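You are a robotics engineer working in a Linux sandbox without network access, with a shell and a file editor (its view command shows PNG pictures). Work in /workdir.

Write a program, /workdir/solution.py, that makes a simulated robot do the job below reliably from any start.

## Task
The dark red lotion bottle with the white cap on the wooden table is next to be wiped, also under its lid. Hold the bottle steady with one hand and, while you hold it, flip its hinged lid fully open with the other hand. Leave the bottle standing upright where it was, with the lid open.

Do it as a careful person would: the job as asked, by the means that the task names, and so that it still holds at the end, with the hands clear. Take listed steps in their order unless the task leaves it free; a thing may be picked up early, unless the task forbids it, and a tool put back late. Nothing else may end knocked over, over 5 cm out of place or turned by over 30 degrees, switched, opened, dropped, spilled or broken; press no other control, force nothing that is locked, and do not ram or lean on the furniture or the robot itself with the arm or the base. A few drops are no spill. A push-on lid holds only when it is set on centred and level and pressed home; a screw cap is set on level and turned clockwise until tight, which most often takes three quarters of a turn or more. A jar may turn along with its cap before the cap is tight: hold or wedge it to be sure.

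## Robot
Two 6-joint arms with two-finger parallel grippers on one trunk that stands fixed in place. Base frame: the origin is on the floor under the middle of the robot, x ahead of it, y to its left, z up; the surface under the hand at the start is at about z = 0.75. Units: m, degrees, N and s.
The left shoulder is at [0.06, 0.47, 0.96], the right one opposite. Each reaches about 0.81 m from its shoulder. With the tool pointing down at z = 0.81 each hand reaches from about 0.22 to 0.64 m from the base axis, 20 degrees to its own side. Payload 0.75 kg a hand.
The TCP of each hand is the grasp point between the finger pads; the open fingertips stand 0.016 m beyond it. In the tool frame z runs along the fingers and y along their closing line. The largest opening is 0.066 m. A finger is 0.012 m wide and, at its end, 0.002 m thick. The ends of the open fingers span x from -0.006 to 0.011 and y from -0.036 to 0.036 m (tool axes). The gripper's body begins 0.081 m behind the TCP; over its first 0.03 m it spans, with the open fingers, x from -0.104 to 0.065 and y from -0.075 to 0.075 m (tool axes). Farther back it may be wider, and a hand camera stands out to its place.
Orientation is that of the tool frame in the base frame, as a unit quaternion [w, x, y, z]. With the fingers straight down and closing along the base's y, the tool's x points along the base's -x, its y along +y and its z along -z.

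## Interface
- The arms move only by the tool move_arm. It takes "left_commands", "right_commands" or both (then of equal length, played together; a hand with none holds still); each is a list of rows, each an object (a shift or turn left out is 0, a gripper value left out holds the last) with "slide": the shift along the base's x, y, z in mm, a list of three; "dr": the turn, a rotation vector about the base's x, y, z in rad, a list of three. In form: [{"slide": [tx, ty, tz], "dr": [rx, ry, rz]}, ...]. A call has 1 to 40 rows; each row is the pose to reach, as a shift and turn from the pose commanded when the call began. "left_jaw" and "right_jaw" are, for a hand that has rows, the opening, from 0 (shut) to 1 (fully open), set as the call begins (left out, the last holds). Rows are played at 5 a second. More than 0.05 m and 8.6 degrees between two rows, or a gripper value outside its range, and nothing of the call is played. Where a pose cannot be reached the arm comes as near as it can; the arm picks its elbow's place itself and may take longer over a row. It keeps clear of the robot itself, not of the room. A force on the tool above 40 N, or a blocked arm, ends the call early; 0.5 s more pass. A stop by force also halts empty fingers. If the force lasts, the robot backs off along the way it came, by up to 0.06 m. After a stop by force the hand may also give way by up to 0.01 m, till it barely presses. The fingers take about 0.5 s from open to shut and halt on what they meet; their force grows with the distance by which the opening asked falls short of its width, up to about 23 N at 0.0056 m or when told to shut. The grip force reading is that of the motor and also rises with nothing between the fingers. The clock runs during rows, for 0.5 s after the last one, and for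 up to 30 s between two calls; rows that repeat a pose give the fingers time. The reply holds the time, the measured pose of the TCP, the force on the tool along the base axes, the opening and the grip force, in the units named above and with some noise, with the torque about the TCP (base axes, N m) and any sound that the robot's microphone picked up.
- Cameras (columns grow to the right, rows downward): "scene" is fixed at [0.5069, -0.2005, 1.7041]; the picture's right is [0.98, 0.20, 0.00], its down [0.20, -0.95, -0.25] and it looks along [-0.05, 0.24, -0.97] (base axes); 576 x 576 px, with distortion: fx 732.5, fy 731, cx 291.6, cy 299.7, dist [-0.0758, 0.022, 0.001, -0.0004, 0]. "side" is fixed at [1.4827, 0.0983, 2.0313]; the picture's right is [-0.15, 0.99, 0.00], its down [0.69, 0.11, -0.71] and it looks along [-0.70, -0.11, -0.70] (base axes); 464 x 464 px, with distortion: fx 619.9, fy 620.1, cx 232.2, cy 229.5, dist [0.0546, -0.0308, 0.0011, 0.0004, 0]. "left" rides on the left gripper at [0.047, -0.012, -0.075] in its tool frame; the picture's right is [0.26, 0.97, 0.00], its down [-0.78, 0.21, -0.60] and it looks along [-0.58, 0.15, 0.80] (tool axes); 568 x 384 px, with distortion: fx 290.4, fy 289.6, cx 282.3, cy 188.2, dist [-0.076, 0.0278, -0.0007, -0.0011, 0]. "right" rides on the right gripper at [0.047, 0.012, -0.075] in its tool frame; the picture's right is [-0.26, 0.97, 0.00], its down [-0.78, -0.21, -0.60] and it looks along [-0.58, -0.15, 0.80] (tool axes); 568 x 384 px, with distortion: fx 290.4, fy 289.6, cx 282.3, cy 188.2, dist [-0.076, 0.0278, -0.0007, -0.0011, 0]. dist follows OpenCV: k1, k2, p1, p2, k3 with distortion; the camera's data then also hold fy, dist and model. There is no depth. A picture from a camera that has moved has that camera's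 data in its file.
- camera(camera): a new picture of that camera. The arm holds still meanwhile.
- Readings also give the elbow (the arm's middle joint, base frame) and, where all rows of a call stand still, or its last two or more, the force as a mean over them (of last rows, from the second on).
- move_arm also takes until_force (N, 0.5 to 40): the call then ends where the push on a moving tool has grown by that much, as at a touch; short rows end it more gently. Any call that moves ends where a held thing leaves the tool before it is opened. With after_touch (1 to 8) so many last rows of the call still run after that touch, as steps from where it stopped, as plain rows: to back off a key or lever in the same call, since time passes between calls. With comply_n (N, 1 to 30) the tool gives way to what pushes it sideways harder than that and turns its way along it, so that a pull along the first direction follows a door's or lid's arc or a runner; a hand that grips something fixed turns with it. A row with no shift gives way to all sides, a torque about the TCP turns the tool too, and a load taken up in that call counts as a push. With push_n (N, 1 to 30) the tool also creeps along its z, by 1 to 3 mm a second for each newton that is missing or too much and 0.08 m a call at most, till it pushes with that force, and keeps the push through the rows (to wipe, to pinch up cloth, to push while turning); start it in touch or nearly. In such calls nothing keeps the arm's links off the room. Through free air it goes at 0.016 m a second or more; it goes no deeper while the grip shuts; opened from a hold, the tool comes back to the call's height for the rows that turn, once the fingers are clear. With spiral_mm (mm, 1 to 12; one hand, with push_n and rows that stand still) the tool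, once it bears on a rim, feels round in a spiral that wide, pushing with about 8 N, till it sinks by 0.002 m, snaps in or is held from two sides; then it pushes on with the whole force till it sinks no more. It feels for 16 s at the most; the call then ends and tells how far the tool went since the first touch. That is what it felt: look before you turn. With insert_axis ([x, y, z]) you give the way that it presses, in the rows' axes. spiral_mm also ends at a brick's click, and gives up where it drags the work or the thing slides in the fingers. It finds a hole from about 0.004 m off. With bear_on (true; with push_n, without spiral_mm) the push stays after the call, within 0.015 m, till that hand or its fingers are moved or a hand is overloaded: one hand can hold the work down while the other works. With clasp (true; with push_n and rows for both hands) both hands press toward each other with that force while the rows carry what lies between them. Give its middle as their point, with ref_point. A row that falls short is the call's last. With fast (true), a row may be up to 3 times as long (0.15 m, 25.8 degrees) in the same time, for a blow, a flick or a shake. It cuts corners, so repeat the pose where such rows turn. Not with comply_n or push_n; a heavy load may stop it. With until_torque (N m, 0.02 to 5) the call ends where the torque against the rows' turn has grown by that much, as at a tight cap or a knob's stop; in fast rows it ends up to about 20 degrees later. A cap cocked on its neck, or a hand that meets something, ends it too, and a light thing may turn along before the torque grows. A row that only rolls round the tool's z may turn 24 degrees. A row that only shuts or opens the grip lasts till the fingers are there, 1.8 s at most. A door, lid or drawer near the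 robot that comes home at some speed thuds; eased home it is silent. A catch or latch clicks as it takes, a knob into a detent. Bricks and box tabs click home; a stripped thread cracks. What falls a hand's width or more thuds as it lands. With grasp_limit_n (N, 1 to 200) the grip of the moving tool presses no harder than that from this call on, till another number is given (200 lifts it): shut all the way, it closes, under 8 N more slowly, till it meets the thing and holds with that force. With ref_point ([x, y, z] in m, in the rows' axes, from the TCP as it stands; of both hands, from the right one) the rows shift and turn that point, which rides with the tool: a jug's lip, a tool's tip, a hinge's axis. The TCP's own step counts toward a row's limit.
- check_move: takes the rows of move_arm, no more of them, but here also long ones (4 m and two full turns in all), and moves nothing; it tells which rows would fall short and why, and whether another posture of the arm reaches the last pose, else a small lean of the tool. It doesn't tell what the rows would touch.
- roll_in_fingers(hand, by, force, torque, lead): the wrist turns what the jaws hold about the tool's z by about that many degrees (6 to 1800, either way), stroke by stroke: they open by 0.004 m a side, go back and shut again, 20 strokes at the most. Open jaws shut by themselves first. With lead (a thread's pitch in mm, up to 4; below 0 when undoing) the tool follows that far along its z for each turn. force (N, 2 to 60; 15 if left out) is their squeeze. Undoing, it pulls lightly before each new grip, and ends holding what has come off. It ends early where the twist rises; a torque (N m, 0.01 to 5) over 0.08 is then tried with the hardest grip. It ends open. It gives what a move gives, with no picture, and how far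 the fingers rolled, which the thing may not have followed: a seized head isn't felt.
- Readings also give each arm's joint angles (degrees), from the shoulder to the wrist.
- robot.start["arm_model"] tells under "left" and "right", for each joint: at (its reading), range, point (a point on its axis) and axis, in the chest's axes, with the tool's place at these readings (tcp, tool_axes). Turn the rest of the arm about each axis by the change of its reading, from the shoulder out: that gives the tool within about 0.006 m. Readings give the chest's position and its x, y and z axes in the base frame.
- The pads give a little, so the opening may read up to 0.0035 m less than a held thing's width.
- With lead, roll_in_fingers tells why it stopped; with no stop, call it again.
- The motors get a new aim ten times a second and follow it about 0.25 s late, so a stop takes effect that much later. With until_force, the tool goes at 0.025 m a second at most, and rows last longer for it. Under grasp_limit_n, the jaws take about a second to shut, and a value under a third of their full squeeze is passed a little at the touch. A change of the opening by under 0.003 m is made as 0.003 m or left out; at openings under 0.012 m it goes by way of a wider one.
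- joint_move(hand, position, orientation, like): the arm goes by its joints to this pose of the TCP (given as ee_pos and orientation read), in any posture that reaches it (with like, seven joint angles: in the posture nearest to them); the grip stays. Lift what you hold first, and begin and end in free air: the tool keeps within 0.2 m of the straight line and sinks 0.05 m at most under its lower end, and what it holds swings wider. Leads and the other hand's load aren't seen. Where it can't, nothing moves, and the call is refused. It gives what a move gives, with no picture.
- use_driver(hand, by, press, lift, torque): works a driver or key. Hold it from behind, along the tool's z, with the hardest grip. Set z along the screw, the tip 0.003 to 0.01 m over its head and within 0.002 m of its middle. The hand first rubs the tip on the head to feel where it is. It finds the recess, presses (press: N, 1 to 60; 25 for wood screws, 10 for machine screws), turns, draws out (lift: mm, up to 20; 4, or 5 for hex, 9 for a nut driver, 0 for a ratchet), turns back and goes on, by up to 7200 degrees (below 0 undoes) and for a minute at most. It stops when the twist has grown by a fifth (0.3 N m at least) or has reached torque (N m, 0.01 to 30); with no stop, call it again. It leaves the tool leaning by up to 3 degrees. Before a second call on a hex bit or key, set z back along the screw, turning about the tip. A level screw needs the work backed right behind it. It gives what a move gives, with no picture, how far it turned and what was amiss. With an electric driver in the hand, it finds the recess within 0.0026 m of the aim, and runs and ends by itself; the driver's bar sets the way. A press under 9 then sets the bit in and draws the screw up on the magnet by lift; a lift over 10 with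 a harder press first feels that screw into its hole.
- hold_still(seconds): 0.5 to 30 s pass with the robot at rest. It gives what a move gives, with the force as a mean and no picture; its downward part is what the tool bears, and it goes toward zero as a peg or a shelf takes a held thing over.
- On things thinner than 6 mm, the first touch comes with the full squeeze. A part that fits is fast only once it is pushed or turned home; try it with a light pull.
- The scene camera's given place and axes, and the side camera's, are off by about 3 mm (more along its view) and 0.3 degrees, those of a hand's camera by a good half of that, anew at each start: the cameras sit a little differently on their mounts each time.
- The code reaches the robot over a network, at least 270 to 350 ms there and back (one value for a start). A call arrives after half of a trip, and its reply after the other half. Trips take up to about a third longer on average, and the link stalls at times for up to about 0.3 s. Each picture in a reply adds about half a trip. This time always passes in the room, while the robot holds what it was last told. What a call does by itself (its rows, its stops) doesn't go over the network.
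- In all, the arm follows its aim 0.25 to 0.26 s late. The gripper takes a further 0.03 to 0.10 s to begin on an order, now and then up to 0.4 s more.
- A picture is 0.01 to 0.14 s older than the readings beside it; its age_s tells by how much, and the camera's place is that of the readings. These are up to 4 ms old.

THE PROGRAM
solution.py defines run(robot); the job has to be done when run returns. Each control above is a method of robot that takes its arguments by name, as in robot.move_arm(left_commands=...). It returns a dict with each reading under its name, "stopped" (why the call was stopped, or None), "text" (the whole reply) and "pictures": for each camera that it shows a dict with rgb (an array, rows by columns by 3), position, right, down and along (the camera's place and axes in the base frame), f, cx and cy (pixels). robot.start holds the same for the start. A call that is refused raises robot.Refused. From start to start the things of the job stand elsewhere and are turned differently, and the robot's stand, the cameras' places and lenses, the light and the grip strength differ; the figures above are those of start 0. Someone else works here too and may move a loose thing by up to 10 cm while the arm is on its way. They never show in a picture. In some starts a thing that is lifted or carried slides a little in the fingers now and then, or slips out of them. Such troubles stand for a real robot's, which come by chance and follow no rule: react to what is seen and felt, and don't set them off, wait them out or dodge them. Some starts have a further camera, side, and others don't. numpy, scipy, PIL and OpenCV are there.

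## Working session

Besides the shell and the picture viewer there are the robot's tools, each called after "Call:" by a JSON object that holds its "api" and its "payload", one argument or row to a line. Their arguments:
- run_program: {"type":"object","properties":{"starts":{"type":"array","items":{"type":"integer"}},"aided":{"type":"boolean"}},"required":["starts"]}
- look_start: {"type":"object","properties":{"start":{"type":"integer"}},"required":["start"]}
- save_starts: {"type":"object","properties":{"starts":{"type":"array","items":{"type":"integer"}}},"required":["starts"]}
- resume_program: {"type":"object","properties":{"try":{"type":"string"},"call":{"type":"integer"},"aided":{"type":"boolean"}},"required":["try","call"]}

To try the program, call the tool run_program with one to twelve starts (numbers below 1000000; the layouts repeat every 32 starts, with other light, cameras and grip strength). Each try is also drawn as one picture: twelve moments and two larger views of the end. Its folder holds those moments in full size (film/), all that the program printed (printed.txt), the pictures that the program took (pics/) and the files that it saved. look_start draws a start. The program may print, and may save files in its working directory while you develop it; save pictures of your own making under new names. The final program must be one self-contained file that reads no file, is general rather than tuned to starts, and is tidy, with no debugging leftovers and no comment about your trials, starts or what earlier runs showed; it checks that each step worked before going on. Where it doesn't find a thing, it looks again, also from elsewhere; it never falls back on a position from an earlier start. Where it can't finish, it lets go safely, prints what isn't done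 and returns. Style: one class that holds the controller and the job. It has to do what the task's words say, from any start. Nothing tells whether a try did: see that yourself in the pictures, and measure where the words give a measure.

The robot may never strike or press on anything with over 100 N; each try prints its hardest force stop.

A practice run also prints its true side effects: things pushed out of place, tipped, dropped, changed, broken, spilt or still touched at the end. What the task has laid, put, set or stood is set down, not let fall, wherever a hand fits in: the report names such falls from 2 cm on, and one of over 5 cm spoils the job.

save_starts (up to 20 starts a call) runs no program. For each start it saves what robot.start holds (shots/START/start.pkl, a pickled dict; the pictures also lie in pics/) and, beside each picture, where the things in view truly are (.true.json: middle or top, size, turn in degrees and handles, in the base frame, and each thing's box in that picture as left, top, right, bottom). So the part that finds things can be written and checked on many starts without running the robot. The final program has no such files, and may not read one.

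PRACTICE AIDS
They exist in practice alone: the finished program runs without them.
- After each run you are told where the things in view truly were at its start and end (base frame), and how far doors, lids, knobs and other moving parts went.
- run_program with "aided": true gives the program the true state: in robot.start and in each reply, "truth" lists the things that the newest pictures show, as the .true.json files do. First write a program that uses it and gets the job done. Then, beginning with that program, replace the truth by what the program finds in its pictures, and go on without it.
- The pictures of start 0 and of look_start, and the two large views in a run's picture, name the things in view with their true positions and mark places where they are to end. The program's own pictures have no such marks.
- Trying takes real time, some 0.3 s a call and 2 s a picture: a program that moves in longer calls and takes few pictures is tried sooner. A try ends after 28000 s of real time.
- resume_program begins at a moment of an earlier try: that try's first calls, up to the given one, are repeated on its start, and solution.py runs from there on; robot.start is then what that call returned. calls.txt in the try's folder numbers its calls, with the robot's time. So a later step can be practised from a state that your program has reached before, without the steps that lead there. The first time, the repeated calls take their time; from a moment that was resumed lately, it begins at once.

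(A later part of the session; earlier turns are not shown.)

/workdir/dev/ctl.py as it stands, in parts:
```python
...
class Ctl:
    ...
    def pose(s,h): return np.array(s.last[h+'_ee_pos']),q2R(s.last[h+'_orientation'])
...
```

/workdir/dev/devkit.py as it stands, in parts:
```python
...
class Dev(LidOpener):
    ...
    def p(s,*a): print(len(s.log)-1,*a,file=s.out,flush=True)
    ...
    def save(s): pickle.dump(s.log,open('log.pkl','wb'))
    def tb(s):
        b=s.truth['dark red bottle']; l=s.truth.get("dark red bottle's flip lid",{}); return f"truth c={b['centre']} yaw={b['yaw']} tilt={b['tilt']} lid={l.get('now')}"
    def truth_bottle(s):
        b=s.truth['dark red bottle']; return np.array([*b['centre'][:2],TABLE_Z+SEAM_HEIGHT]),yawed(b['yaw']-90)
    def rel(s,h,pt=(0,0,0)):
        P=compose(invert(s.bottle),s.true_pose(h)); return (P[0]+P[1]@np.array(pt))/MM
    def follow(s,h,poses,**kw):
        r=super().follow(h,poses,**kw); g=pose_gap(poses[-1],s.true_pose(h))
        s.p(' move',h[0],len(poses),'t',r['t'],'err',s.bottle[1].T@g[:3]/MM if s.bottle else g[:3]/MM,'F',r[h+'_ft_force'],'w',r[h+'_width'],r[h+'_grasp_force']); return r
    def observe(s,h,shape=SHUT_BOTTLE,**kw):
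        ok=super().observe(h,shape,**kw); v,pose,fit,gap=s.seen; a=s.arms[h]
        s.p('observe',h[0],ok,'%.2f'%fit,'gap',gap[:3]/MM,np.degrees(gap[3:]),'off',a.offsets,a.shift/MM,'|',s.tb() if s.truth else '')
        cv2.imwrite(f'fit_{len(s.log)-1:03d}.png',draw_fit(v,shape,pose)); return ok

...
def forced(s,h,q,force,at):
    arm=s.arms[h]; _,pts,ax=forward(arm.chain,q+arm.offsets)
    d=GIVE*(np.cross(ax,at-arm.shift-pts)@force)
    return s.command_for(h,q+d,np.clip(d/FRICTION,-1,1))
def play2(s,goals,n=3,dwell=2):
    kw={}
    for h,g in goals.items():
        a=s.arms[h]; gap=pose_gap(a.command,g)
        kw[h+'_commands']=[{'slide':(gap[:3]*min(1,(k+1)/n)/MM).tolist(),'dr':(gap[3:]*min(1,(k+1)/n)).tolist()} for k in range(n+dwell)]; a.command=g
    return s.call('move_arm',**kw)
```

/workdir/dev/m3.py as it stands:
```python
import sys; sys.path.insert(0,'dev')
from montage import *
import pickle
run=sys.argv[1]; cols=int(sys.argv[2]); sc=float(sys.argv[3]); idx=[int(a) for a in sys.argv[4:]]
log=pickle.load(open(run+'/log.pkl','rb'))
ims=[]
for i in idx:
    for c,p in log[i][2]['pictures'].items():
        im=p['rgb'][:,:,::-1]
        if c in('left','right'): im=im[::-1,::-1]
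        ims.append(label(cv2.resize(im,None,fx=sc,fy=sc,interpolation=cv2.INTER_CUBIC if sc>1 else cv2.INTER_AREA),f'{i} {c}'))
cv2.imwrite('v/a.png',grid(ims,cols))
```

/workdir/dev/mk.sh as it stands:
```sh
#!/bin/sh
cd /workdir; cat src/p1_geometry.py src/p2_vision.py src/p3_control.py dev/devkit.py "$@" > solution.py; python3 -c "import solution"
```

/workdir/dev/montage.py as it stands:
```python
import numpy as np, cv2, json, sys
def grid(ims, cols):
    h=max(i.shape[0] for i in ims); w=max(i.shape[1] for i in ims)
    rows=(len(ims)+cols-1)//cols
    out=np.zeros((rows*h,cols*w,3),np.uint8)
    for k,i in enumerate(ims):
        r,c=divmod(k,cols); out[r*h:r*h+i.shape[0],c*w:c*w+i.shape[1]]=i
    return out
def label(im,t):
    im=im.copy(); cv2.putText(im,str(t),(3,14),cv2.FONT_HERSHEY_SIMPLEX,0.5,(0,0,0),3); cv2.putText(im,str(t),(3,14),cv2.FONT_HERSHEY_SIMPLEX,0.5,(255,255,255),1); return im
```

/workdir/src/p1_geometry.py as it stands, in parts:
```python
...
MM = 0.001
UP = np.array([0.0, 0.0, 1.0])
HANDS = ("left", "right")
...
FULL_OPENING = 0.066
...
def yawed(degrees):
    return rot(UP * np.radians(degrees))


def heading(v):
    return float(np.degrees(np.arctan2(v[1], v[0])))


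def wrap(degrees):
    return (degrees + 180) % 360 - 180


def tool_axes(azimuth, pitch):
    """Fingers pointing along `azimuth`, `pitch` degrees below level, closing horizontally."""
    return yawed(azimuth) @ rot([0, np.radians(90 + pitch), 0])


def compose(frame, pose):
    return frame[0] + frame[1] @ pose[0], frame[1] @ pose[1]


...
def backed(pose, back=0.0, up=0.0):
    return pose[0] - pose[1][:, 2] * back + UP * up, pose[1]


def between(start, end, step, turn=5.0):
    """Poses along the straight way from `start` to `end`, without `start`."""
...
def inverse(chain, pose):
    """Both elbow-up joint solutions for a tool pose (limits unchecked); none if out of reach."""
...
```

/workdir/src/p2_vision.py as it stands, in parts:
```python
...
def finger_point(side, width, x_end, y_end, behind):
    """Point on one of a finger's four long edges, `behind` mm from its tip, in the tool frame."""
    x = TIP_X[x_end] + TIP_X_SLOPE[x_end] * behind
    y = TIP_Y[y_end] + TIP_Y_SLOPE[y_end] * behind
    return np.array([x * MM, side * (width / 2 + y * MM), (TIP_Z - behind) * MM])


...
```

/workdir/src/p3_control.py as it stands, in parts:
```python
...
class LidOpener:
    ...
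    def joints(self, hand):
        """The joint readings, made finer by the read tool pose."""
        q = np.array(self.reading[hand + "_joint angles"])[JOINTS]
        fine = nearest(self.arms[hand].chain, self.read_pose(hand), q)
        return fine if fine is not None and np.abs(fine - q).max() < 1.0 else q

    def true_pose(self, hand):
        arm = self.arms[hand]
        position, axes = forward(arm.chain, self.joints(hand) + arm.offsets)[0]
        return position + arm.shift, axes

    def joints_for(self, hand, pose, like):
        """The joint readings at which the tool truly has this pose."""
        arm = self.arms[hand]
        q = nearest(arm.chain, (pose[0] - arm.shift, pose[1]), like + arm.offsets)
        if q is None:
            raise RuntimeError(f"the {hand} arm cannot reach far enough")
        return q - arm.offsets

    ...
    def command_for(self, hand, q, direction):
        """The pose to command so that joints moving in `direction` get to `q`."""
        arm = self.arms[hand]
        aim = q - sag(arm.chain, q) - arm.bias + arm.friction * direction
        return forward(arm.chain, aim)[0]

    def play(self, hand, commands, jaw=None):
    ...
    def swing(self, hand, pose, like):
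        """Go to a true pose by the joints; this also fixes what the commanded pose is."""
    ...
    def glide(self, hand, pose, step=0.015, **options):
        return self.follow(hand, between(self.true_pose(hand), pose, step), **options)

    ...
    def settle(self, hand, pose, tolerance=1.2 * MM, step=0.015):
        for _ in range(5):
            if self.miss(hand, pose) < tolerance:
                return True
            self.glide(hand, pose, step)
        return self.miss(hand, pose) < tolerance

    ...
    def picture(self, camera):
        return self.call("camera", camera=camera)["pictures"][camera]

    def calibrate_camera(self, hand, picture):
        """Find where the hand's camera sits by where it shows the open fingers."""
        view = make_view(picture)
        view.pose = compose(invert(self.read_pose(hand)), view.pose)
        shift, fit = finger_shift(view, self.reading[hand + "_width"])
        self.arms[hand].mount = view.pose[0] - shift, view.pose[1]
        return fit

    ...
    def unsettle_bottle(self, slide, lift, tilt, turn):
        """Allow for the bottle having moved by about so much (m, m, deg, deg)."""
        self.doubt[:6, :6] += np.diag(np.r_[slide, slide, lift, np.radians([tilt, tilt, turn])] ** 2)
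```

```bash
cd /workdir && python3 dev/m3.py runs/008_start13 3 1 37 39 41 63 65 73; python3 - <<'EOF'
import pickle
log=pickle.load(open('/workdir/runs/008_start13/log.pkl','rb'))
print([(i,l[0],l[1].get('camera')) for i,l in enumerate(log)][62:])
print(log[38][2]['text'])
print(log[38][2].keys())
print([t for t in log[71][2]['truth'] if 'red' in t['name']])
EOF
```

```text
[(62, 'move_arm', None), (63, 'camera', 'left'), (64, 'camera', 'side'), (65, 'camera', 'right'), (66, 'move_arm', None), (67, 'camera', 'left'), (68, 'move_arm', None), (69, 'camera', 'left'), (70, 'camera', 'side'), (71, 'camera', 'scene'), (72, 'move_arm', None), (73, 'move_arm', None), (74, 'camera', 'right')]
t: 60.2
left_ee_pos: [0.5295, -0.0165, 0.8378]
left_orientation: [0.637, 0.192, 0.712, -0.226]
left_ft_force: [3.0, -5.6, 13.5]
left_mean force: [2.94, -5.17, 13.52]
left_torque: [-0.3, -0.38, 0.24]
left_width: 0.0382
left_grasp_force: 30.9
left_joint angles: [50.7, 56.0, 0.0, 82.0, 23.0, -45.1, -10.8]
left_elbow: [0.239, 0.2522, 1.0781]
right_ee_pos: [0.5098, -0.0562, 0.9431]
right_orientation: [0.614, -0.316, 0.667, 0.28]
right_ft_force: [0.9, -0.5, -9.4]
right_mean force: [0.87, -0.21, -9.43]
right_torque: [-0.1, 0.06, -0.01]
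right_width: 0.0
right_grasp_force: 24.0
right_joint angles: [39.2, 32.3, 0.0, 104.9, -15.7, -43.0, 9.8]
right_elbow: [0.2231, -0.3367, 1.182]
left joints allow a turn about the tool's z of: [160.0, -180.0]
right joints allow a turn about the tool's z of: [160.0, -180.0]
chest position: [-0.0001, -0.0001, 0.9599]
chest axes: [[1.0, 0.0, 0.0002], [0.0, 1.0, 0.0], [-0.0002, 0.0, 1.0]]
dict_keys(['stopped', 'text', 't', 'left_ee_pos', 'left_orientation', 'left_ft_force', 'left_mean force', 'left_torque', 'left_width', 'left_grasp_force', 'left_joint angles', 'left_elbow', 'right_ee_pos', 'right_orientation', 'right_ft_force', 'right_mean force', 'right_torque', 'right_width', 'right_grasp_force', 'right_joint angles', 'right_elbow', "left joints allow a turn about the tool's z of", "right joints allow a turn about the tool's z of", 'chest position', 'chest axes', 'truth', 'pictures'])
[{'name': 'dark red bottle', 'centre': [0.516, -0.031, 0.83], 'size': [0.06, 0.039, 0.16], 'yaw': -38.0, 'tilt': 0, 'foot_top_z': [0.75, 0.91]}, {'name': "dark red bottle's flip lid", 'centre': [0.532, -0.011, 0.909], 'handles': [[0.538, -0.004, 0.919]], 'moves': 'turns', 'axis': [-0.79, 0.62, 0.0], 'pivot': [0.524, -0.022, 0.907], 'now': 150.0, 'shut_open': [0.0, 150.0]}]
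```

View /workdir/v/a.png

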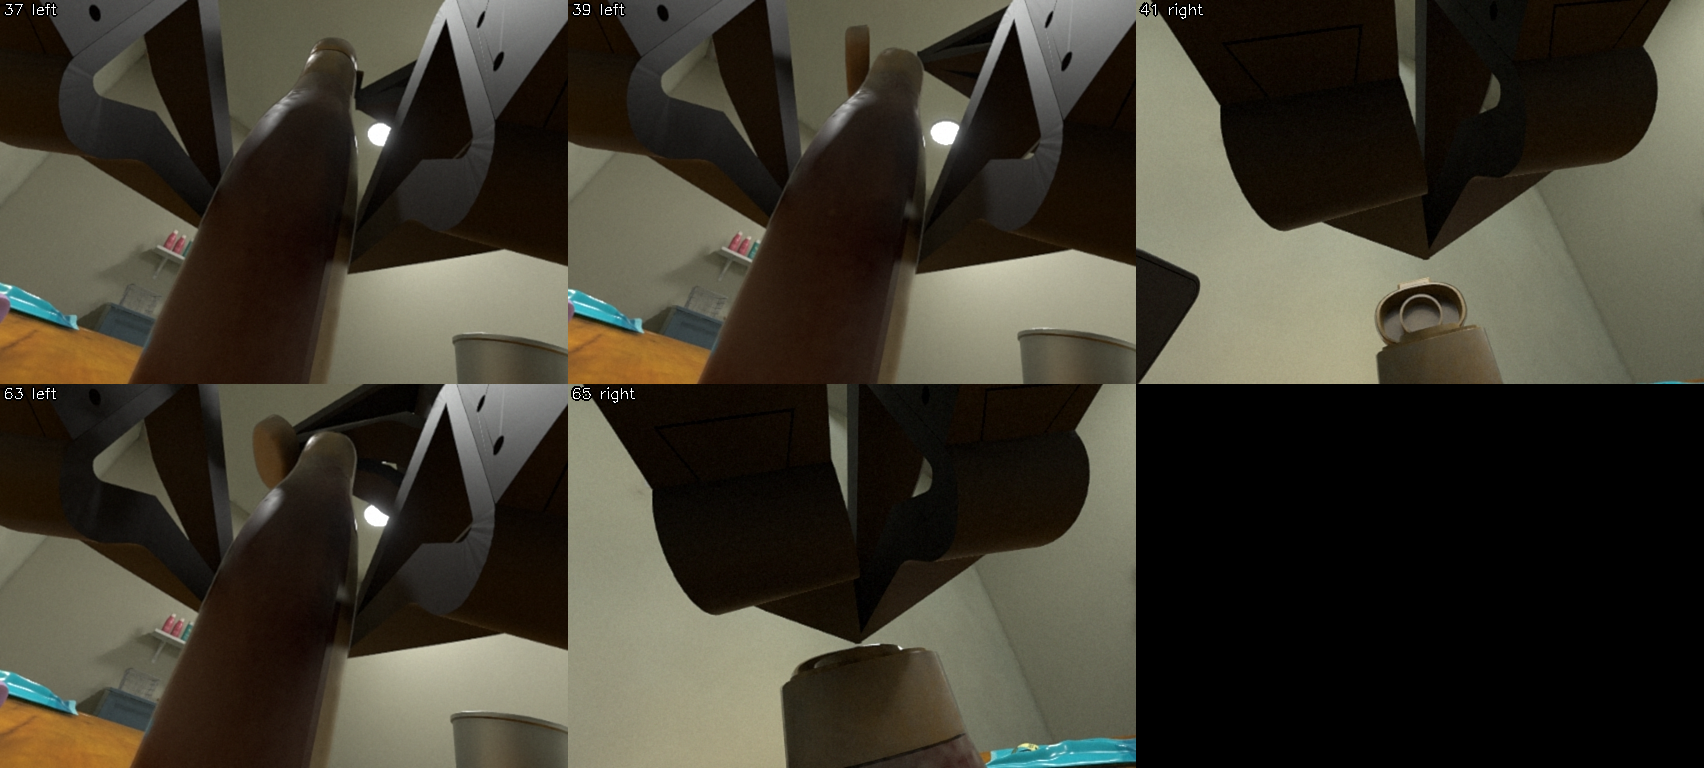

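```bash
cd /workdir && cat > dev/x3.py <<'EOF'
def upright(pose): return pose[0],yawed(heading(pose[1][:,0]))
def branch(s,h,pose):
    return min(inverse(s.arms[h].chain,pose),key=lambda q:abs(q[3])+abs(q[5]))
def hook_pose(psi,side,pitch,x,y,z):
    ax=tool_axes(180+psi,pitch); return np.array([x,y,z])*MM-ax@finger_point(side,FULL_OPENING,0,0,0),ax
def touch_xz(psi,side,pitch):
    ax=tool_axes(180+psi,pitch)
    e=np.array([ax@(finger_point(side,FULL_OPENING,0,0,b)-finger_point(side,FULL_OPENING,0,0,0)) for b in range(30)])/MM
    ok=np.abs(e[:,1])<17.6; x=(12*(1-np.abs(e[ok,1]/17.6)**2.42)**(1/2.42)-e[ok,0]).max()
    under=(np.abs(e[:,1])<8)&(e[:,0]+x<16); return x,-e[under,2].max()
CASES={(0.545,0.014):('left',-45,85),(0.518,0.045):('left',-45,90),(0.525,-0.031):('left',-31,95),(0.495,0.068):('right',45,-100),(0.537,-0.009):('right',40,-95)}
def run(robot):
    s=Dev(robot)
    try:
        st=robot.start; s.bottle=s.truth_bottle(); s.unsettle_bottle(.002,.001,.1,1)
        H,ah,ao=CASES[tuple(s.truth['dark red bottle']['centre'][:2])]; h='right' if H=='left' else 'left'
        t=heading(s.bottle[1][:,0]); psi=wrap(ao-t-180); side=1 if psi>0 else -1
        s.p('psi',psi,'grip',wrap(ah-t))
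        for a in HANDS: s.calibrate_camera(a,st['pictures'][a])
        for a,sg in(('left',1),('right',-1)): s.swing(a,(np.array([.3,.3*sg,1.1]),tool_axes(-30*sg,80)),s.joints(a))
        G=lambda back,up=0:backed((s.bottle[0]-UP*.068,tool_axes(ah,6)),back,up)
        pre=G(.11,.18); s.swing(H,pre,branch(s,H,pre)); s.picture('scene')
        s.glide(H,G(.11,.04)); s.observe(H)
        s.glide(H,G(.07,.025)); s.observe(H)
        s.settle(H,G(.05,.018)); s.observe(H)
        s.glide(H,G(-.002,.018),step=.008); s.glide(H,G(-.002),step=.006); s.p('in',s.rel(H),s.tb())
        s.play(H,[s.arms[H].command]*8,jaw=0); s.unsettle_bottle(.002,.0005,1,3); s.observe(H); s.p('grip',s.reading[H+'_width'],s.reading[H+'_grasp_force'],s.rel(H))
        qh=s.joints(H); play2(s,{H:forced(s,H,qh,-UP*5,s.bottle[0])}); s.unsettle_bottle(.001,.0005,1,1); s.observe(H)
        O=lambda x,y,z,p=4:compose(upright(s.bottle),hook_pose(psi,side,p,x,y,z)); x0,z0=touch_xz(psi,side,4); s.p('touch',x0,z0)
        L=lambda back,up:backed((s.bottle[0],tool_axes(heading(s.bottle[1][:,0])+180+psi,4)),back,up)
        pre=L(.11,.12); s.swing(h,pre,branch(s,h,pre))
        s.glide(h,L(.10,0)); s.observe(h)
        s.glide(h,backed(O(x0+5,0,z0-5),.035)); s.observe(h)
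        s.glide(h,O(x0+6,0,z0-5),step=.008); s.observe(h)
        s.settle(h,O(x0+5,0,z0-5))
        tip=finger_point(side,FULL_OPENING,0,0,0)
        def rep(*a):
            s.picture(H); s.p(*a,'tip',s.rel(h,tip),s.reading[h+'_ft_force'],'holder',s.rel(H),s.reading[H+'_ft_force'],s.reading[H+'_width'],s.tb())
            return s.truth["dark red bottle's flip lid"]['now']
        s.glide(h,O(x0-4,0,z0-5),learn=False,step=.004); rep('pressed'); s.picture(h)
        qh=s.joints(H); qo=s.joints_for(h,O(x0-4,0,z0),s.joints(h)); at=s.bottle[0]+s.bottle[1]@[.013,0,0]
        for F in range(3,31,3):
            play2(s,{h:forced(s,h,qo,UP*F,at),H:forced(s,H,qh,-UP*(F+5),s.bottle[0])})
            if rep('F',F)>15 or s.rel(h,tip)[2]>z0+10: break
        s.picture(h)
        play2(s,{H:forced(s,H,qh,-UP*4,at)}); rep('relax')
        s.glide(h,O(x0+10,0,30),learn=False); s.glide(h,backed(O(x0+10,0,5),.03)); s.picture(h); s.picture('scene')
        path=[O(x0+4,0,4,4),O(x0+2,0,12,8),O(x0-6,0,15,12),O(x0-12,0,19,15),O(-12,0,23,15)]
        def go(path):
            P=[];a=s.true_pose(h)
            for b in path: P+=between(a,b,.006); a=b
            s.follow(h,P,learn=False); rep('go')
        go(path); go([O(-30,0,24,15)]); go([O(-31,0,14,15)]); go([O(-25,0,38,15)])
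        go([backed(O(x0+10,0,38,15),.03),L(.06,0)]); s.picture(h); s.picture('scene')
        s.glide(h,L(.10,.03)); s.picture(h)
        play2(s,{H:s.command_for(H,s.joints(H),0)}); s.play(H,[s.arms[H].command]*6,jaw=1); rep('released')
        s.glide(H,backed(s.true_pose(H),.005,.015),step=.006); s.glide(H,backed(s.true_pose(H),.08,.015),step=.01); rep('out'); s.picture('scene')
    finally: s.save()
EOF
dev/mk.sh dev/x3.py
cat > dev/o.sh <<'EOF'
#!/bin/sh
# o.sh N pattern : show logs of the last run batch
cd /workdir; b=$(ls -d runs/* | tail -1 | cut -d_ -f1)
for d in ${b}_*; do echo "== $d"; grep -v ' move' $d/out.txt | grep -E "${1:-.}" | sed 's/truth //; s/  */ /g' | cut -c1-${2:-200}; done
EOF
chmod +x dev/o.sh
```

```text
(no output)
```

Call:
{"api": "run_program", "payload": {
  "starts": [23,22,20],
  "aided": true
}}

```text
start 23: the program ran to its end; ended at 108 s after 70 calls; force stops 0; side effects: red bottle was pushed out of place; picture: runs/009_start23/film.png
truly, at the start (base frame, m): dark red bottle middle [0.545, 0.014, 0.83], turned 80.0 degrees; dark red bottle's flip lid middle [0.545, 0.014, 0.912], turned to -0.0 degrees (shut 0.0, open 150.0); dark green bottle middle [0.673, 0.141, 0.77], turned 166.0 degrees
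truly, at the end (base frame, m): dark red bottle middle [0.532, 0.026, 0.83], turned 129.0 degrees; dark red bottle's flip lid middle [0.532, 0.027, 0.912], turned to -0.0 degrees (shut 0.0, open 150.0); dark green bottle middle [0.673, 0.141, 0.77], turned 166.0 degrees; dark green bottle's flip lid middle [0.694, 0.221, 0.77], turned to -0.0 degrees (shut 0.0, open 150.0); lilac bottle middle [0.741, 0.125, 0.767], turned -14.0 degrees; small trash bin middle [0.63, -0.5, 0.831], turned -60.0 degrees
truly, parts that move: dark red bottle's flip lid turns from 0 (shut) to 150 (open) degrees: -0 at the start, -0 to 0.3 on the way, -0 at the end; dark green bottle's flip lid turns from 0 (shut) to 150 (open) degrees: -0 at the start, -0 to -0 on the way, -0 at the end; lilac bottle's flip lid turns from 0 (shut) to 150 (open) degrees: -0 at the start, -0 to -0 on the way, -0 at the end

start 22: the program ran to its end; ended at 110 s after 74 calls; force stops 0; side effects: none; picture: runs/009_start22/film.png
truly, at the start (base frame, m): dark red bottle middle [0.518, 0.045, 0.83], turned 45.0 degrees; dark red bottle's flip lid middle [0.518, 0.045, 0.912], turned to -0.0 degrees (shut 0.0, open 150.0); dark green bottle middle [0.623, 0.141, 0.77], turned 166.0 degrees; dark green bottle's flip lid middle [0.644, 0.221, 0.77], turned to -0.0 degrees (shut 0.0, open 150.0); lilac bottle middle [0.691, 0.125, 0.767], turned -14.0 degrees; lilac bottle's flip lid middle [0.71, 0.198, 0.767], turned to -0.0 degrees (shut 0.0, open 150.0)
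truly, at the end (base frame, m): dark red bottle middle [0.517, 0.046, 0.83], turned 45.0 degrees; dark red bottle's flip lid middle [0.5, 0.063, 0.909], turned to 150.0 degrees (shut 0.0, open 150.0); dark green bottle middle [0.623, 0.141, 0.77], turned 166.0 degrees; dark green bottle's flip lid middle [0.644, 0.221, 0.77], turned to -0.0 degrees (shut 0.0, open 150.0); lilac bottle middle [0.691, 0.125, 0.767], turned -14.0 degrees; lilac bottle's flip lid middle [0.71, 0.198, 0.767], turned to -0.0 degrees (shut 0.0, open 150.0)
truly, parts that move: dark red bottle's flip lid turns from 0 (shut) to 150 (open) degrees: -0 at the start, -0 to 150 on the way, 150 at the end; dark green bottle's flip lid turns from 0 (shut) to 150 (open) degrees: -0 at the start, -0 to -0 on the way, -0 at the end; lilac bottle's flip lid turns from 0 (shut) to 150 (open) degrees: -0 at the start, -0 to -0 on the way, -0 at the end

start 20: the program ran to its end; ended at 110 s after 75 calls; force stops 0; side effects: red bottle tipped; red bottle was pushed out of place; picture: runs/009_start20/film.png
truly, at the start (base frame, m): dark red bottle middle [0.525, -0.031, 0.83], turned 14.0 degrees; dark red bottle's flip lid middle [0.525, -0.031, 0.912], turned to -0.0 degrees (shut 0.0, open 150.0); dark green bottle middle [0.673, 0.141, 0.77], turned 166.0 degrees
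truly, at the end (base frame, m): dark red bottle middle [0.552, -0.106, 0.827], turned -11.0 degrees; dark red bottle's flip lid middle [0.571, -0.131, 0.906], turned to 142.0 degrees (shut 0.0, open 150.0); dark green bottle middle [0.673, 0.141, 0.77], turned 166.0 degrees; lilac bottle middle [0.741, 0.125, 0.767], turned -14.0 degrees; dark green bottle's flip lid middle [0.694, 0.221, 0.77], turned to -0.0 degrees (shut 0.0, open 150.0); lilac bottle's flip lid middle [0.76, 0.198, 0.767], turned to -0.0 degrees (shut 0.0, open 150.0)
truly, parts that move: dark red bottle's flip lid turns from 0 (shut) to 150 (open) degrees: -0 at the start, -0 to 142 on the way, 142 at the end; dark green bottle's flip lid turns from 0 (shut) to 150 (open) degrees: -0 at the start, -0 to -0 on the way, -0 at the end; lilac bottle's flip lid turns from 0 (shut) to 150 (open) degrees: -0 at the start, -0 to -0 on the way, -0 at the end; beige bottle's flip lid turns from 0 (shut) to 150 (open) degrees: -0 at the start, -0 to -0 on the way, -0 at the end
```

```bash
cd /workdir && dev/o.sh
```

```text
== runs/009_start20
0 psi -9.0 grip 45.0
6 observe l True 0.82 gap [ 5.5 17.3 0.7] [-4.7 2.6 2.8] off [ 0.0 0.2 0.1 -2.6 0.7 -4.0] [ 2.6 -4.5 1.6] | c=[0.525, -0.031, 0.83] yaw=14.0 tilt=0 lid=-0.0
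8 observe l True 0.81 gap [ 1.0 -0.1 0.9] [-0.1 0.2 0.1] off [ 0.1 0.4 0.2 -2.7 0.3 -4.0] [ 2.4 -4.5 1.6] | c=[0.525, -0.031, 0.83] yaw=14.0 tilt=0 lid=-0.0
10 observe l True 0.73 gap [ 0.7 0.6 -0.7] [ 0.1 0.2 0.2] off [ 0.2 0.3 0.1 -2.6 0.3 -4.1] [ 2.6 -4.2 0.6] | c=[0.525, -0.031, 0.83] yaw=14.0 tilt=0 lid=-0.0
12 in [ 1.7 1.0 -67.2] c=[0.525, -0.031, 0.83] yaw=14.0 tilt=0 lid=-0.0
14 observe l False 0.55 gap [ 0.9 -3.2 1.2] [ 0.9 0.8 -2.2] off [ 0.2 0.3 0.1 -2.6 0.3 -4.1] [ 2.6 -4.2 0.6] | c=[0.524, -0.032, 0.83] yaw=13.0 tilt=0 lid=-0.0
14 grip 0.0496 26.1 [ 2.0 0.8 -66.8]
16 observe l True 0.56 gap [ 1.2 -2.5 1.2] [ 0.5 0.8 -2.1] off [ 0.2 0.5 0.1 -2.8 0.1 -3.9] [ 2.2 -3.9 1.1] | c=[0.524, -0.032, 0.83] yaw=13.0 tilt=0 lid=-0.0
16 touch 12.0 -1.715518127350648
19 observe r True 0.82 gap [-9.5 -0.5 0.1] [-1.2 -4.3 1.6] off [-0.1 0.4 0.3 2.0 0.1 3.1] [ 3.3 0.9 -2.4] | c=[0.524, -0.032, 0.83] yaw=13.0 tilt=0 lid=-0.0
21 observe r True 0.72 gap [-0.3 -0.4 -1.0] [-0.2 0.2 -0.5] off [-0.2 0.4 0.2 1.7 -0.4 3.0] [ 5.3 1.6 -2.6] | c=[0.524, -0.032, 0.83] yaw=13.0 tilt=0 lid=-0.0
23 observe r True 0.71 gap [-1.0 -0.3 -1.0] [ 1.1 0.3 0.6] off [-0.5 0.3 0.3 0.7 -0.1 3.3] [ 5.6 4.2 1.3] | c=[0.524, -0.032, 0.83] yaw=13.0 tilt=0 lid=-0.0
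26 pressed tip [ 8.6 1.2 -6.9] [3.3, 1.0, -1.4] holder [ -0.7 1.1 -68.5] [2.5, -1.9, 3.3] 0.0496 c=[0.524, -0.032, 0.83] yaw=13.0 tilt=0 lid=-0.0
29 F 3 tip [ 8.5 1.6 -2.5] [12.3, 5.9, -8.8] holder [ -0.6 1.0 -68.6] [3.5, -6.1, 7.8] 0.0496 c=[0.524, -0.032, 0.83] yaw=13.0 tilt=0 lid=-0.0
31 F 6 tip [ 8.5 1.8 0.6] [14.3, 6.3, -12.5] holder [ -0.6 0.9 -68.7] [3.1, -4.4, 12.5] 0.0496 c=[0.524, -0.032, 0.83] yaw=12.0 tilt=0 lid=0.1
33 F 9 tip [ 8.2 1.1 0.9] [3.2, 2.3, -14.8] holder [ -0.8 0.6 -69.0] [2.7, -5.6, 13.7] 0.0493 c=[0.523, -0.031, 0.83] yaw=12.0 tilt=0 lid=0.2
35 F 12 tip [ 7.1 0.5 1.0] [-1.3, 1.2, -16.6] holder [ -1.4 0.4 -69.4] [2.9, -4.9, 14.8] 0.049 c=[0.523, -0.031, 0.83] yaw=11.0 tilt=0 lid=0.3
37 F 15 tip [ 6.6 0.2 1.3] [7.7, 4.3, -21.2] holder [ -1.4 0.3 -69.7] [-2.6, 4.1, 19.8] 0.049 c=[0.523, -0.031, 0.83] yaw=10.0 tilt=1 lid=0.3
39 F 18 tip [ 6.5 0.0 1.6] [2.3, 0.9, -22.9] holder [ -1.3 0.2 -69.7] [5.1, -8.8, 19.6] 0.0486 c=[0.523, -0.031, 0.83] yaw=10.0 tilt=1 lid=0.4
41 F 21 tip [ 5.2 -0.8 1.4] [-8.2, -0.7, -22.3] holder [ -2.1 -0.0 -73.4] [2.5, -1.9, 22.4] 0.0477 c=[0.522, -0.03, 0.83] yaw=6.0 tilt=1 lid=0.5
43 F 24 tip [ 4.9 -0.9 1.6] [5.4, 4.9, -25.9] holder [ -2.1 -0.0 -73.5] [-1.1, -0.8, 25.6] 0.0474 c=[0.522, -0.03, 0.83] yaw=6.0 tilt=1 lid=0.5
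45 F 27 tip [ 4.6 -1.1 1.7] [-1.3, 0.8, -28.0] holder [ -2.3 -0.1 -74.1] [0.1, -1.4, 26.4] 0.0474 c=[0.521, -0.03, 0.831] yaw=5.0 tilt=2 lid=0.6
47 F 30 tip [ 5.7 7.3 56.3] [-1.9, 0.3, 0.2] holder [ -10.7 -4.4 -110.1] [-2.0, 2.7, 0.1] 0.0365 c=[0.512, -0.02, 0.83] yaw=-23.0 tilt=0 lid=138.2
50 relax tip [ 5.8 7.3 56.4] [-1.3, -0.3, 0.2] holder [ 4.9 1.1 -69.0] [0.2, -1.0, -10.0] 0.0365 c=[0.519, -0.033, 0.871] yaw=-24.0 tilt=5 lid=138.2
56 go tip [-1.0 5.0 0.7] [-1.8, -8.5, -3.5] holder [ -1.0 13.9 -59.9] [4.8, 1.2, -7.6] 0.0362 c=[0.525, -0.018, 0.877] yaw=-24.0 tilt=16 lid=138.2
58 go tip [-31.2 -1.1 12.4] [-7.7, -3.5, -2.2] holder [ 5.6 3.9 -58.2] [2.5, -3.3, -7.9] 0.0358 c=[0.507, -0.022, 0.871] yaw=-27.0 tilt=32 lid=138.2
60 go tip [-31.5 -0.4 5.0] [-2.7, -0.7, 1.2] holder [ 6.5 2.4 -57.7] [2.3, -4.3, -8.5] 0.0355 c=[0.505, -0.023, 0.87] yaw=-27.0 tilt=34 lid=138.2
62 go tip [-25.5 -1.6 25.3] [-1.3, 0.1, -1.4] holder [ 7.6 1.5 -56.9] [1.9, -4.1, -6.6] 0.0355 c=[0.504, -0.024, 0.871] yaw=-27.0 tilt=34 lid=138.3
64 go tip [48.4 24.9 -9.3] [4.7, 1.7, -0.4] holder [ 7.8 2.0 -54.6] [2.3, -2.8, -7.3] 0.0355 c=[0.505, -0.024, 0.873] yaw=-27.0 tilt=34 lid=138.3
71 released tip [ 87.4 17.8 24.9] [0.5, 0.4, -3.1] holder [ 16.8 5.7 -32.1] [-0.3, 0.7, -7.4] 0.0656 c=[0.552, -0.105, 0.827] yaw=-11.0 tilt=35 lid=141.8
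74 out tip [ 87.4 18.2 26.0] [-2.7, -0.2, -1.8] holder [-19.2 -47.0 62.8] [4.2, -6.3, -6.6] 0.0656 c=[0.552, -0.106, 0.827] yaw=-11.0 tilt=35 lid=142.0
== runs/009_start22
0 psi -45.0 grip 0.0
6 observe l True 0.81 gap [-12.3 -7.5 2.5] [-1.9 1.5 -0.9] off [-0.6 0.0 -0.1 0.7 0.4 -2.6] [ 6.1 1.8 -1.1] | c=[0.518, 0.045, 0.83] yaw=45.0 tilt=0 lid=-0.0
8 observe l True 0.77 gap [ 0.3 0.3 -1.4] [ 0.2 -0.0 -0.3] off [-0.4 -0.3 -0.2 1.2 0.7 -2.6] [ 4.6 1.7 -2.5] | c=[0.518, 0.045, 0.83] yaw=45.0 tilt=0 lid=-0.0
11 observe l True 0.76 gap [ 0.6 -0.2 -0.4] [ 0.2 0.3 0.3] off [-0.3 -0.3 -0.3 1.1 0.5 -2.7] [ 4.6 2.9 -4.0] | c=[0.518, 0.045, 0.83] yaw=45.0 tilt=0 lid=-0.0
13 in [ 3.6 0.5 -68.2] c=[0.518, 0.045, 0.83] yaw=45.0 tilt=0 lid=-0.0
15 observe l True 0.58 gap [-0.2 -0.5 0.5] [-0.4 -1.3 -0.7] off [-0.4 -0.2 -0.3 1.1 0.5 -2.6] [ 4.8 2.7 -3.1] | c=[0.518, 0.045, 0.83] yaw=45.0 tilt=0 lid=-0.0
15 grip 0.0567 23.1 [ 2.0 0.3 -68.6]
17 observe l True 0.57 gap [ 0.2 0.2 -0.2] [-0.0 -0.1 0.0] off [-0.4 -0.2 -0.3 1.1 0.5 -2.6] [ 4.7 2.7 -3.0] | c=[0.518, 0.045, 0.83] yaw=45.0 tilt=0 lid=-0.0
17 touch 12.0 -2.1443976591883103
20 observe r True 0.81 gap [-51.2 7.4 -11.8] [-1.1 1.6 6.5] off [-1.2 -0.3 -0.5 4.1 3.5 -1.9] [ 11.6 0.9 1.1] | c=[0.518, 0.045, 0.83] yaw=45.0 tilt=0 lid=-0.0
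22 observe r True 0.63 gap [-1.5 4.8 0.4] [ 0.1 0.7 0.5] off [-1.2 -0.3 0.0 4.9 3.8 -3.2] [11.6 -2.4 3.0] | c=[0.518, 0.045, 0.83] yaw=45.0 tilt=0 lid=-0.0
24 observe r True 0.69 gap [-0.1 2.3 0.7] [ 0.1 0.1 0.3] off [-1.2 -0.2 0.2 5.2 4.0 -3.5] [11.1 -4.1 4.2] | c=[0.518, 0.045, 0.83] yaw=45.0 tilt=0 lid=-0.0
27 pressed tip [ 10.7 -2.1 -12.3] [11.8, 6.6, -7.3] holder [ 1.5 0.2 -68.6] [1.3, -1.2, 2.7] 0.0567 c=[0.518, 0.045, 0.83] yaw=45.0 tilt=0 lid=-0.0
30 F 3 tip [10.8 -1.6 -7.7] [10.0, 6.2, -8.9] holder [ 1.3 0.4 -68.5] [5.2, -6.0, 7.8] 0.0567 c=[0.517, 0.046, 0.83] yaw=45.0 tilt=0 lid=-0.0
32 F 6 tip [ 9.8 -0.4 1.0] [6.1, 3.1, -10.9] holder [ 1.2 0.6 -68.6] [-2.2, 3.3, 12.3] 0.0567 c=[0.517, 0.046, 0.83] yaw=45.0 tilt=0 lid=0.0
34 F 9 tip [ 9.7 -0.2 1.5] [1.4, 0.0, -13.2] holder [ 1.1 0.6 -68.5] [4.0, -2.4, 14.4] 0.0567 c=[0.517, 0.046, 0.83] yaw=45.0 tilt=0 lid=0.2
36 F 12 tip [ 9.7 -0.1 1.9] [-2.0, -1.3, -15.4] holder [ 1.0 0.7 -68.5] [-1.0, 1.0, 19.0] 0.0567 c=[0.517, 0.046, 0.83] yaw=45.0 tilt=0 lid=0.4
38 F 15 tip [ 9.7 -0.1 2.0] [-0.5, -0.5, -18.5] holder [ 1.1 0.8 -68.5] [-0.6, 1.4, 18.1] 0.0567 c=[0.517, 0.046, 0.83] yaw=45.0 tilt=0 lid=0.4
40 F 18 tip [ 7.9 0.0 2.6] [11.1, 7.3, -20.1] holder [ 0.7 0.8 -70.0] [2.6, -1.1, 21.4] 0.0567 c=[0.517, 0.046, 0.83] yaw=45.0 tilt=1 lid=0.5
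42 F 21 tip [ 7.8 0.0 2.6] [4.2, 2.0, -21.4] holder [ 0.7 0.9 -70.0] [0.4, 0.7, 23.4] 0.0567 c=[0.517, 0.047, 0.83] yaw=45.0 tilt=1 lid=0.5
44 F 24 tip [ 7.7 0.1 2.7] [-0.6, 0.0, -23.7] holder [ 0.7 1.0 -70.0] [-0.6, 1.3, 25.5] 0.0567 c=[0.517, 0.047, 0.83] yaw=45.0 tilt=1 lid=0.7
46 F 27 tip [ 7.7 0.4 3.0] [0.1, 0.6, -25.2] holder [ 0.7 1.1 -70.1] [-0.3, 2.2, 25.2] 0.0567 c=[0.517, 0.046, 0.83] yaw=45.0 tilt=1 lid=53.8
49 relax tip [ 10.4 6.9 54.3] [-2.2, -1.0, -6.0] holder [ 0.9 0.5 -70.2] [2.6, -2.1, 2.1] 0.0567 c=[0.517, 0.046, 0.83] yaw=45.0 tilt=1 lid=122.3
55 go tip [-11.7 -0.8 21.9] [10.8, 9.5, -3.9] holder [ 0.7 0.7 -70.1] [-0.1, 1.1, 2.8] 0.0567 c=[0.517, 0.047, 0.83] yaw=45.0 tilt=1 lid=122.4
57 go tip [-29.0 -0.3 21.5] [-0.4, 0.7, -4.0] holder [ 0.7 0.7 -70.1] [0.1, 1.4, 2.6] 0.0567 c=[0.517, 0.047, 0.83] yaw=45.0 tilt=1 lid=141.8
59 go tip [-29.0 0.9 18.1] [9.4, 5.8, 0.5] holder [ 0.7 0.7 -70.2] [0.4, 0.6, 3.5] 0.0567 c=[0.517, 0.047, 0.83] yaw=45.0 tilt=1 lid=150.0
61 go tip [-25.4 -1.5 31.4] [-1.8, -1.5, -5.6] holder [ 0.8 0.6 -70.2] [0.5, 0.2, 3.4] 0.0567 c=[0.517, 0.046, 0.83] yaw=45.0 tilt=1 lid=150.0
63 go tip [53.4 -8.0 3.6] [-14.0, -7.5, 3.1] holder [ 0.8 0.6 -70.2] [0.0, 1.3, 3.8] 0.0567 c=[0.517, 0.046, 0.83] yaw=45.0 tilt=1 lid=150.0
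70 released tip [ 83.3 -36.3 33.9] [9.1, 3.6, -4.2] holder [ 0.9 0.5 -70.1] [-1.6, -0.6, -2.5] 0.0661 c=[0.517, 0.046, 0.83] yaw=45.0 tilt=0 lid=150.0
73 out tip [ 82.7 -36.7 34.5] [6.4, 4.3, -4.8] holder [-83.0 -1.2 -28.1] [4.1, -4.8, -6.0] 0.0661 c=[0.517, 0.046, 0.83] yaw=45.0 tilt=0 lid=150.0
== runs/009_start23
0 psi -85.0 grip -35.0
6 observe l True 0.83 gap [ 4.9 8.1 -0.0] [-0.1 1.4 1.0] off [ 0.2 0.1 -0.1 -0.9 -0.9 -0.7] [-0.3 -2.8 -4.2] | c=[0.545, 0.014, 0.83] yaw=80.0 tilt=0 lid=-0.0
8 observe l True 0.76 gap [-0.8 0.5 -0.9] [-0.3 -0.5 0.2] off [ 0.3 -0.1 -0.1 -0.9 -0.1 -0.5] [ 0.6 -2.7 -2.3] | c=[0.545, 0.014, 0.83] yaw=80.0 tilt=0 lid=-0.0
11 observe l True 0.71 gap [ 1.3 -1.0 -0.7] [ 0.4 0.6 -0.7] off [ 0.1 -0.1 -0.2 -0.6 -0.5 -0.7] [-2.5 -2.8 -4.3] | c=[0.545, 0.014, 0.83] yaw=80.0 tilt=0 lid=-0.0
13 in [ 2.1 -1.0 -67.9] c=[0.545, 0.014, 0.83] yaw=80.0 tilt=0 lid=-0.0
15 observe l True 0.61 gap [ 2.7 -0.6 2.5] [ 0.1 0.5 1.5] off [ 0.2 0.4 -0.1 -0.4 -1.2 -0.9] [-2.4 -3.4 -2.3] | c=[0.546, 0.015, 0.83] yaw=81.0 tilt=0 lid=-0.0
15 grip 0.053 26.5 [ 0.0 -1.1 -70.6]
17 observe l True 0.59 gap [ 0.7 -0.4 0.5] [ 0.3 0.3 -0.4] off [ 0.2 0.4 -0.1 -0.4 -1.3 -0.9] [-2.6 -3.3 -2.3] | c=[0.546, 0.015, 0.83] yaw=81.0 tilt=0 lid=-0.0
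17 touch 12.0 -3.431036254701296
20 observe r True 0.75 gap [-22.3 13.6 -19.3] [-2.0 -3.4 4.0] off [-0.8 -0.2 0.0 3.3 1.0 2.6] [ 1.2 -6.0 7.9] | c=[0.544, 0.017, 0.83] yaw=89.0 tilt=1 lid=-0.0
22 observe r True 0.65 gap [-1.2 -0.5 1.4] [-2.0 -0.2 1.9] off [-1.3 -0.2 0.1 5.0 -0.2 2.2] [-1.9 -1.2 -0.2] | c=[0.544, 0.017, 0.83] yaw=89.0 tilt=1 lid=-0.0
24 observe r True 0.66 gap [-0.3 1.9 -0.1] [-0.8 0.2 0.8] off [-1.5 -0.3 0.1 5.5 -0.4 1.9] [-4.1 -1.4 -3.3] | c=[0.544, 0.017, 0.83] yaw=89.0 tilt=1 lid=-0.0
27 pressed tip [12.4 -3.8 -9.8] [-6.1, -4.8, -2.9] holder [ -0.3 -1.4 -71.6] [0.4, -0.1, 6.3] 0.0495 c=[0.544, 0.017, 0.83] yaw=90.0 tilt=1 lid=-0.0
30 F 3 tip [12.4 -3.1 -8.1] [-1.7, -2.1, -7.6] holder [ -0.3 -1.2 -71.7] [1.1, -2.1, 6.9] 0.0495 c=[0.544, 0.017, 0.83] yaw=90.0 tilt=1 lid=-0.0
32 F 6 tip [11.4 -0.7 1.2] [6.4, 2.4, -10.4] holder [ -0.1 -0.9 -72.0] [-1.1, 0.6, 13.0] 0.0495 c=[0.544, 0.017, 0.83] yaw=90.0 tilt=0 lid=0.0
34 F 9 tip [11.2 -0.7 1.2] [3.4, 2.6, -14.9] holder [ -0.3 -1.0 -72.0] [1.7, -0.8, 14.0] 0.0491 c=[0.544, 0.017, 0.83] yaw=91.0 tilt=1 lid=0.2
36 F 12 tip [10.8 -0.6 1.4] [-6.1, -4.9, -15.3] holder [ -0.4 -1.0 -72.3] [-1.0, -0.4, 18.2] 0.0491 c=[0.542, 0.017, 0.831] yaw=96.0 tilt=2 lid=0.2
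38 F 15 tip [ 6.7 2.6 1.9] [-3.3, 0.4, -16.7] holder [ -1.9 -1.4 -76.5] [5.3, -5.8, 17.6] 0.0452 c=[0.54, 0.019, 0.831] yaw=103.0 tilt=2 lid=0.2
40 F 18 tip [ 6.2 3.0 2.0] [4.2, 5.2, -19.5] holder [ -2.8 -1.8 -77.5] [1.1, -1.0, 19.8] 0.0441 c=[0.539, 0.019, 0.831] yaw=107.0 tilt=2 lid=0.3
42 F 21 tip [ 11.1 4.2 46.6] [4.8, 5.0, -8.0] holder [ -4.7 0.5 -89.8] [3.4, -4.1, 16.6] 0.0343 c=[0.532, 0.026, 0.831] yaw=129.0 tilt=3 lid=-0.0
45 relax tip [ 11.3 3.9 48.3] [6.4, 5.7, -7.4] holder [ -4.4 0.3 -89.8] [-7.9, 5.9, -0.6] 0.0343 c=[0.532, 0.026, 0.831] yaw=129.0 tilt=3 lid=-0.0
51 go tip [-8.2 -3.3 19.3] [9.8, 2.9, -4.4] holder [ -3.1 0.2 -88.7] [-1.9, 2.0, -1.5] 0.0343 c=[0.533, 0.026, 0.832] yaw=129.0 tilt=2 lid=-0.0
53 go tip [-29.8 -0.1 21.9] [1.1, 2.1, -3.1] holder [ -2.9 0.2 -88.5] [-1.9, 1.6, -1.4] 0.0343 c=[0.533, 0.026, 0.833] yaw=129.0 tilt=2 lid=-0.0
55 go tip [-32.0 -0.5 11.0] [-6.3, -4.4, -0.2] holder [ -2.8 0.1 -88.2] [-1.3, -0.1, -2.2] 0.0343 c=[0.534, 0.026, 0.833] yaw=129.0 tilt=2 lid=-0.0
57 go tip [-24.2 0.2 38.6] [11.4, 8.2, -3.7] holder [ -2.8 0.0 -87.9] [-0.9, 0.5, -1.6] 0.0343 c=[0.534, 0.025, 0.833] yaw=129.0 tilt=2 lid=-0.0
59 go tip [ 38.1 -40.5 8.5] [-0.1, 1.6, -0.1] holder [ -2.7 -0.2 -87.6] [-0.3, 0.5, -1.8] 0.0343 c=[0.534, 0.025, 0.833] yaw=129.0 tilt=2 lid=-0.0
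66 released tip [ 39.0 -81.0 36.5] [1.2, 1.5, -3.3] holder [ -2.6 -0.3 -87.1] [-2.7, 2.5, -1.1] 0.0659 c=[0.532, 0.026, 0.83] yaw=129.0 tilt=0 lid=-0.0
69 out tip [ 39.2 -81.2 37.6] [-0.6, 0.2, -2.7] holder [-71.7 50.0 -46.4] [1.3, -1.7, -7.4] 0.0659 c=[0.532, 0.026, 0.83] yaw=129.0 tilt=0 lid=-0.0
```

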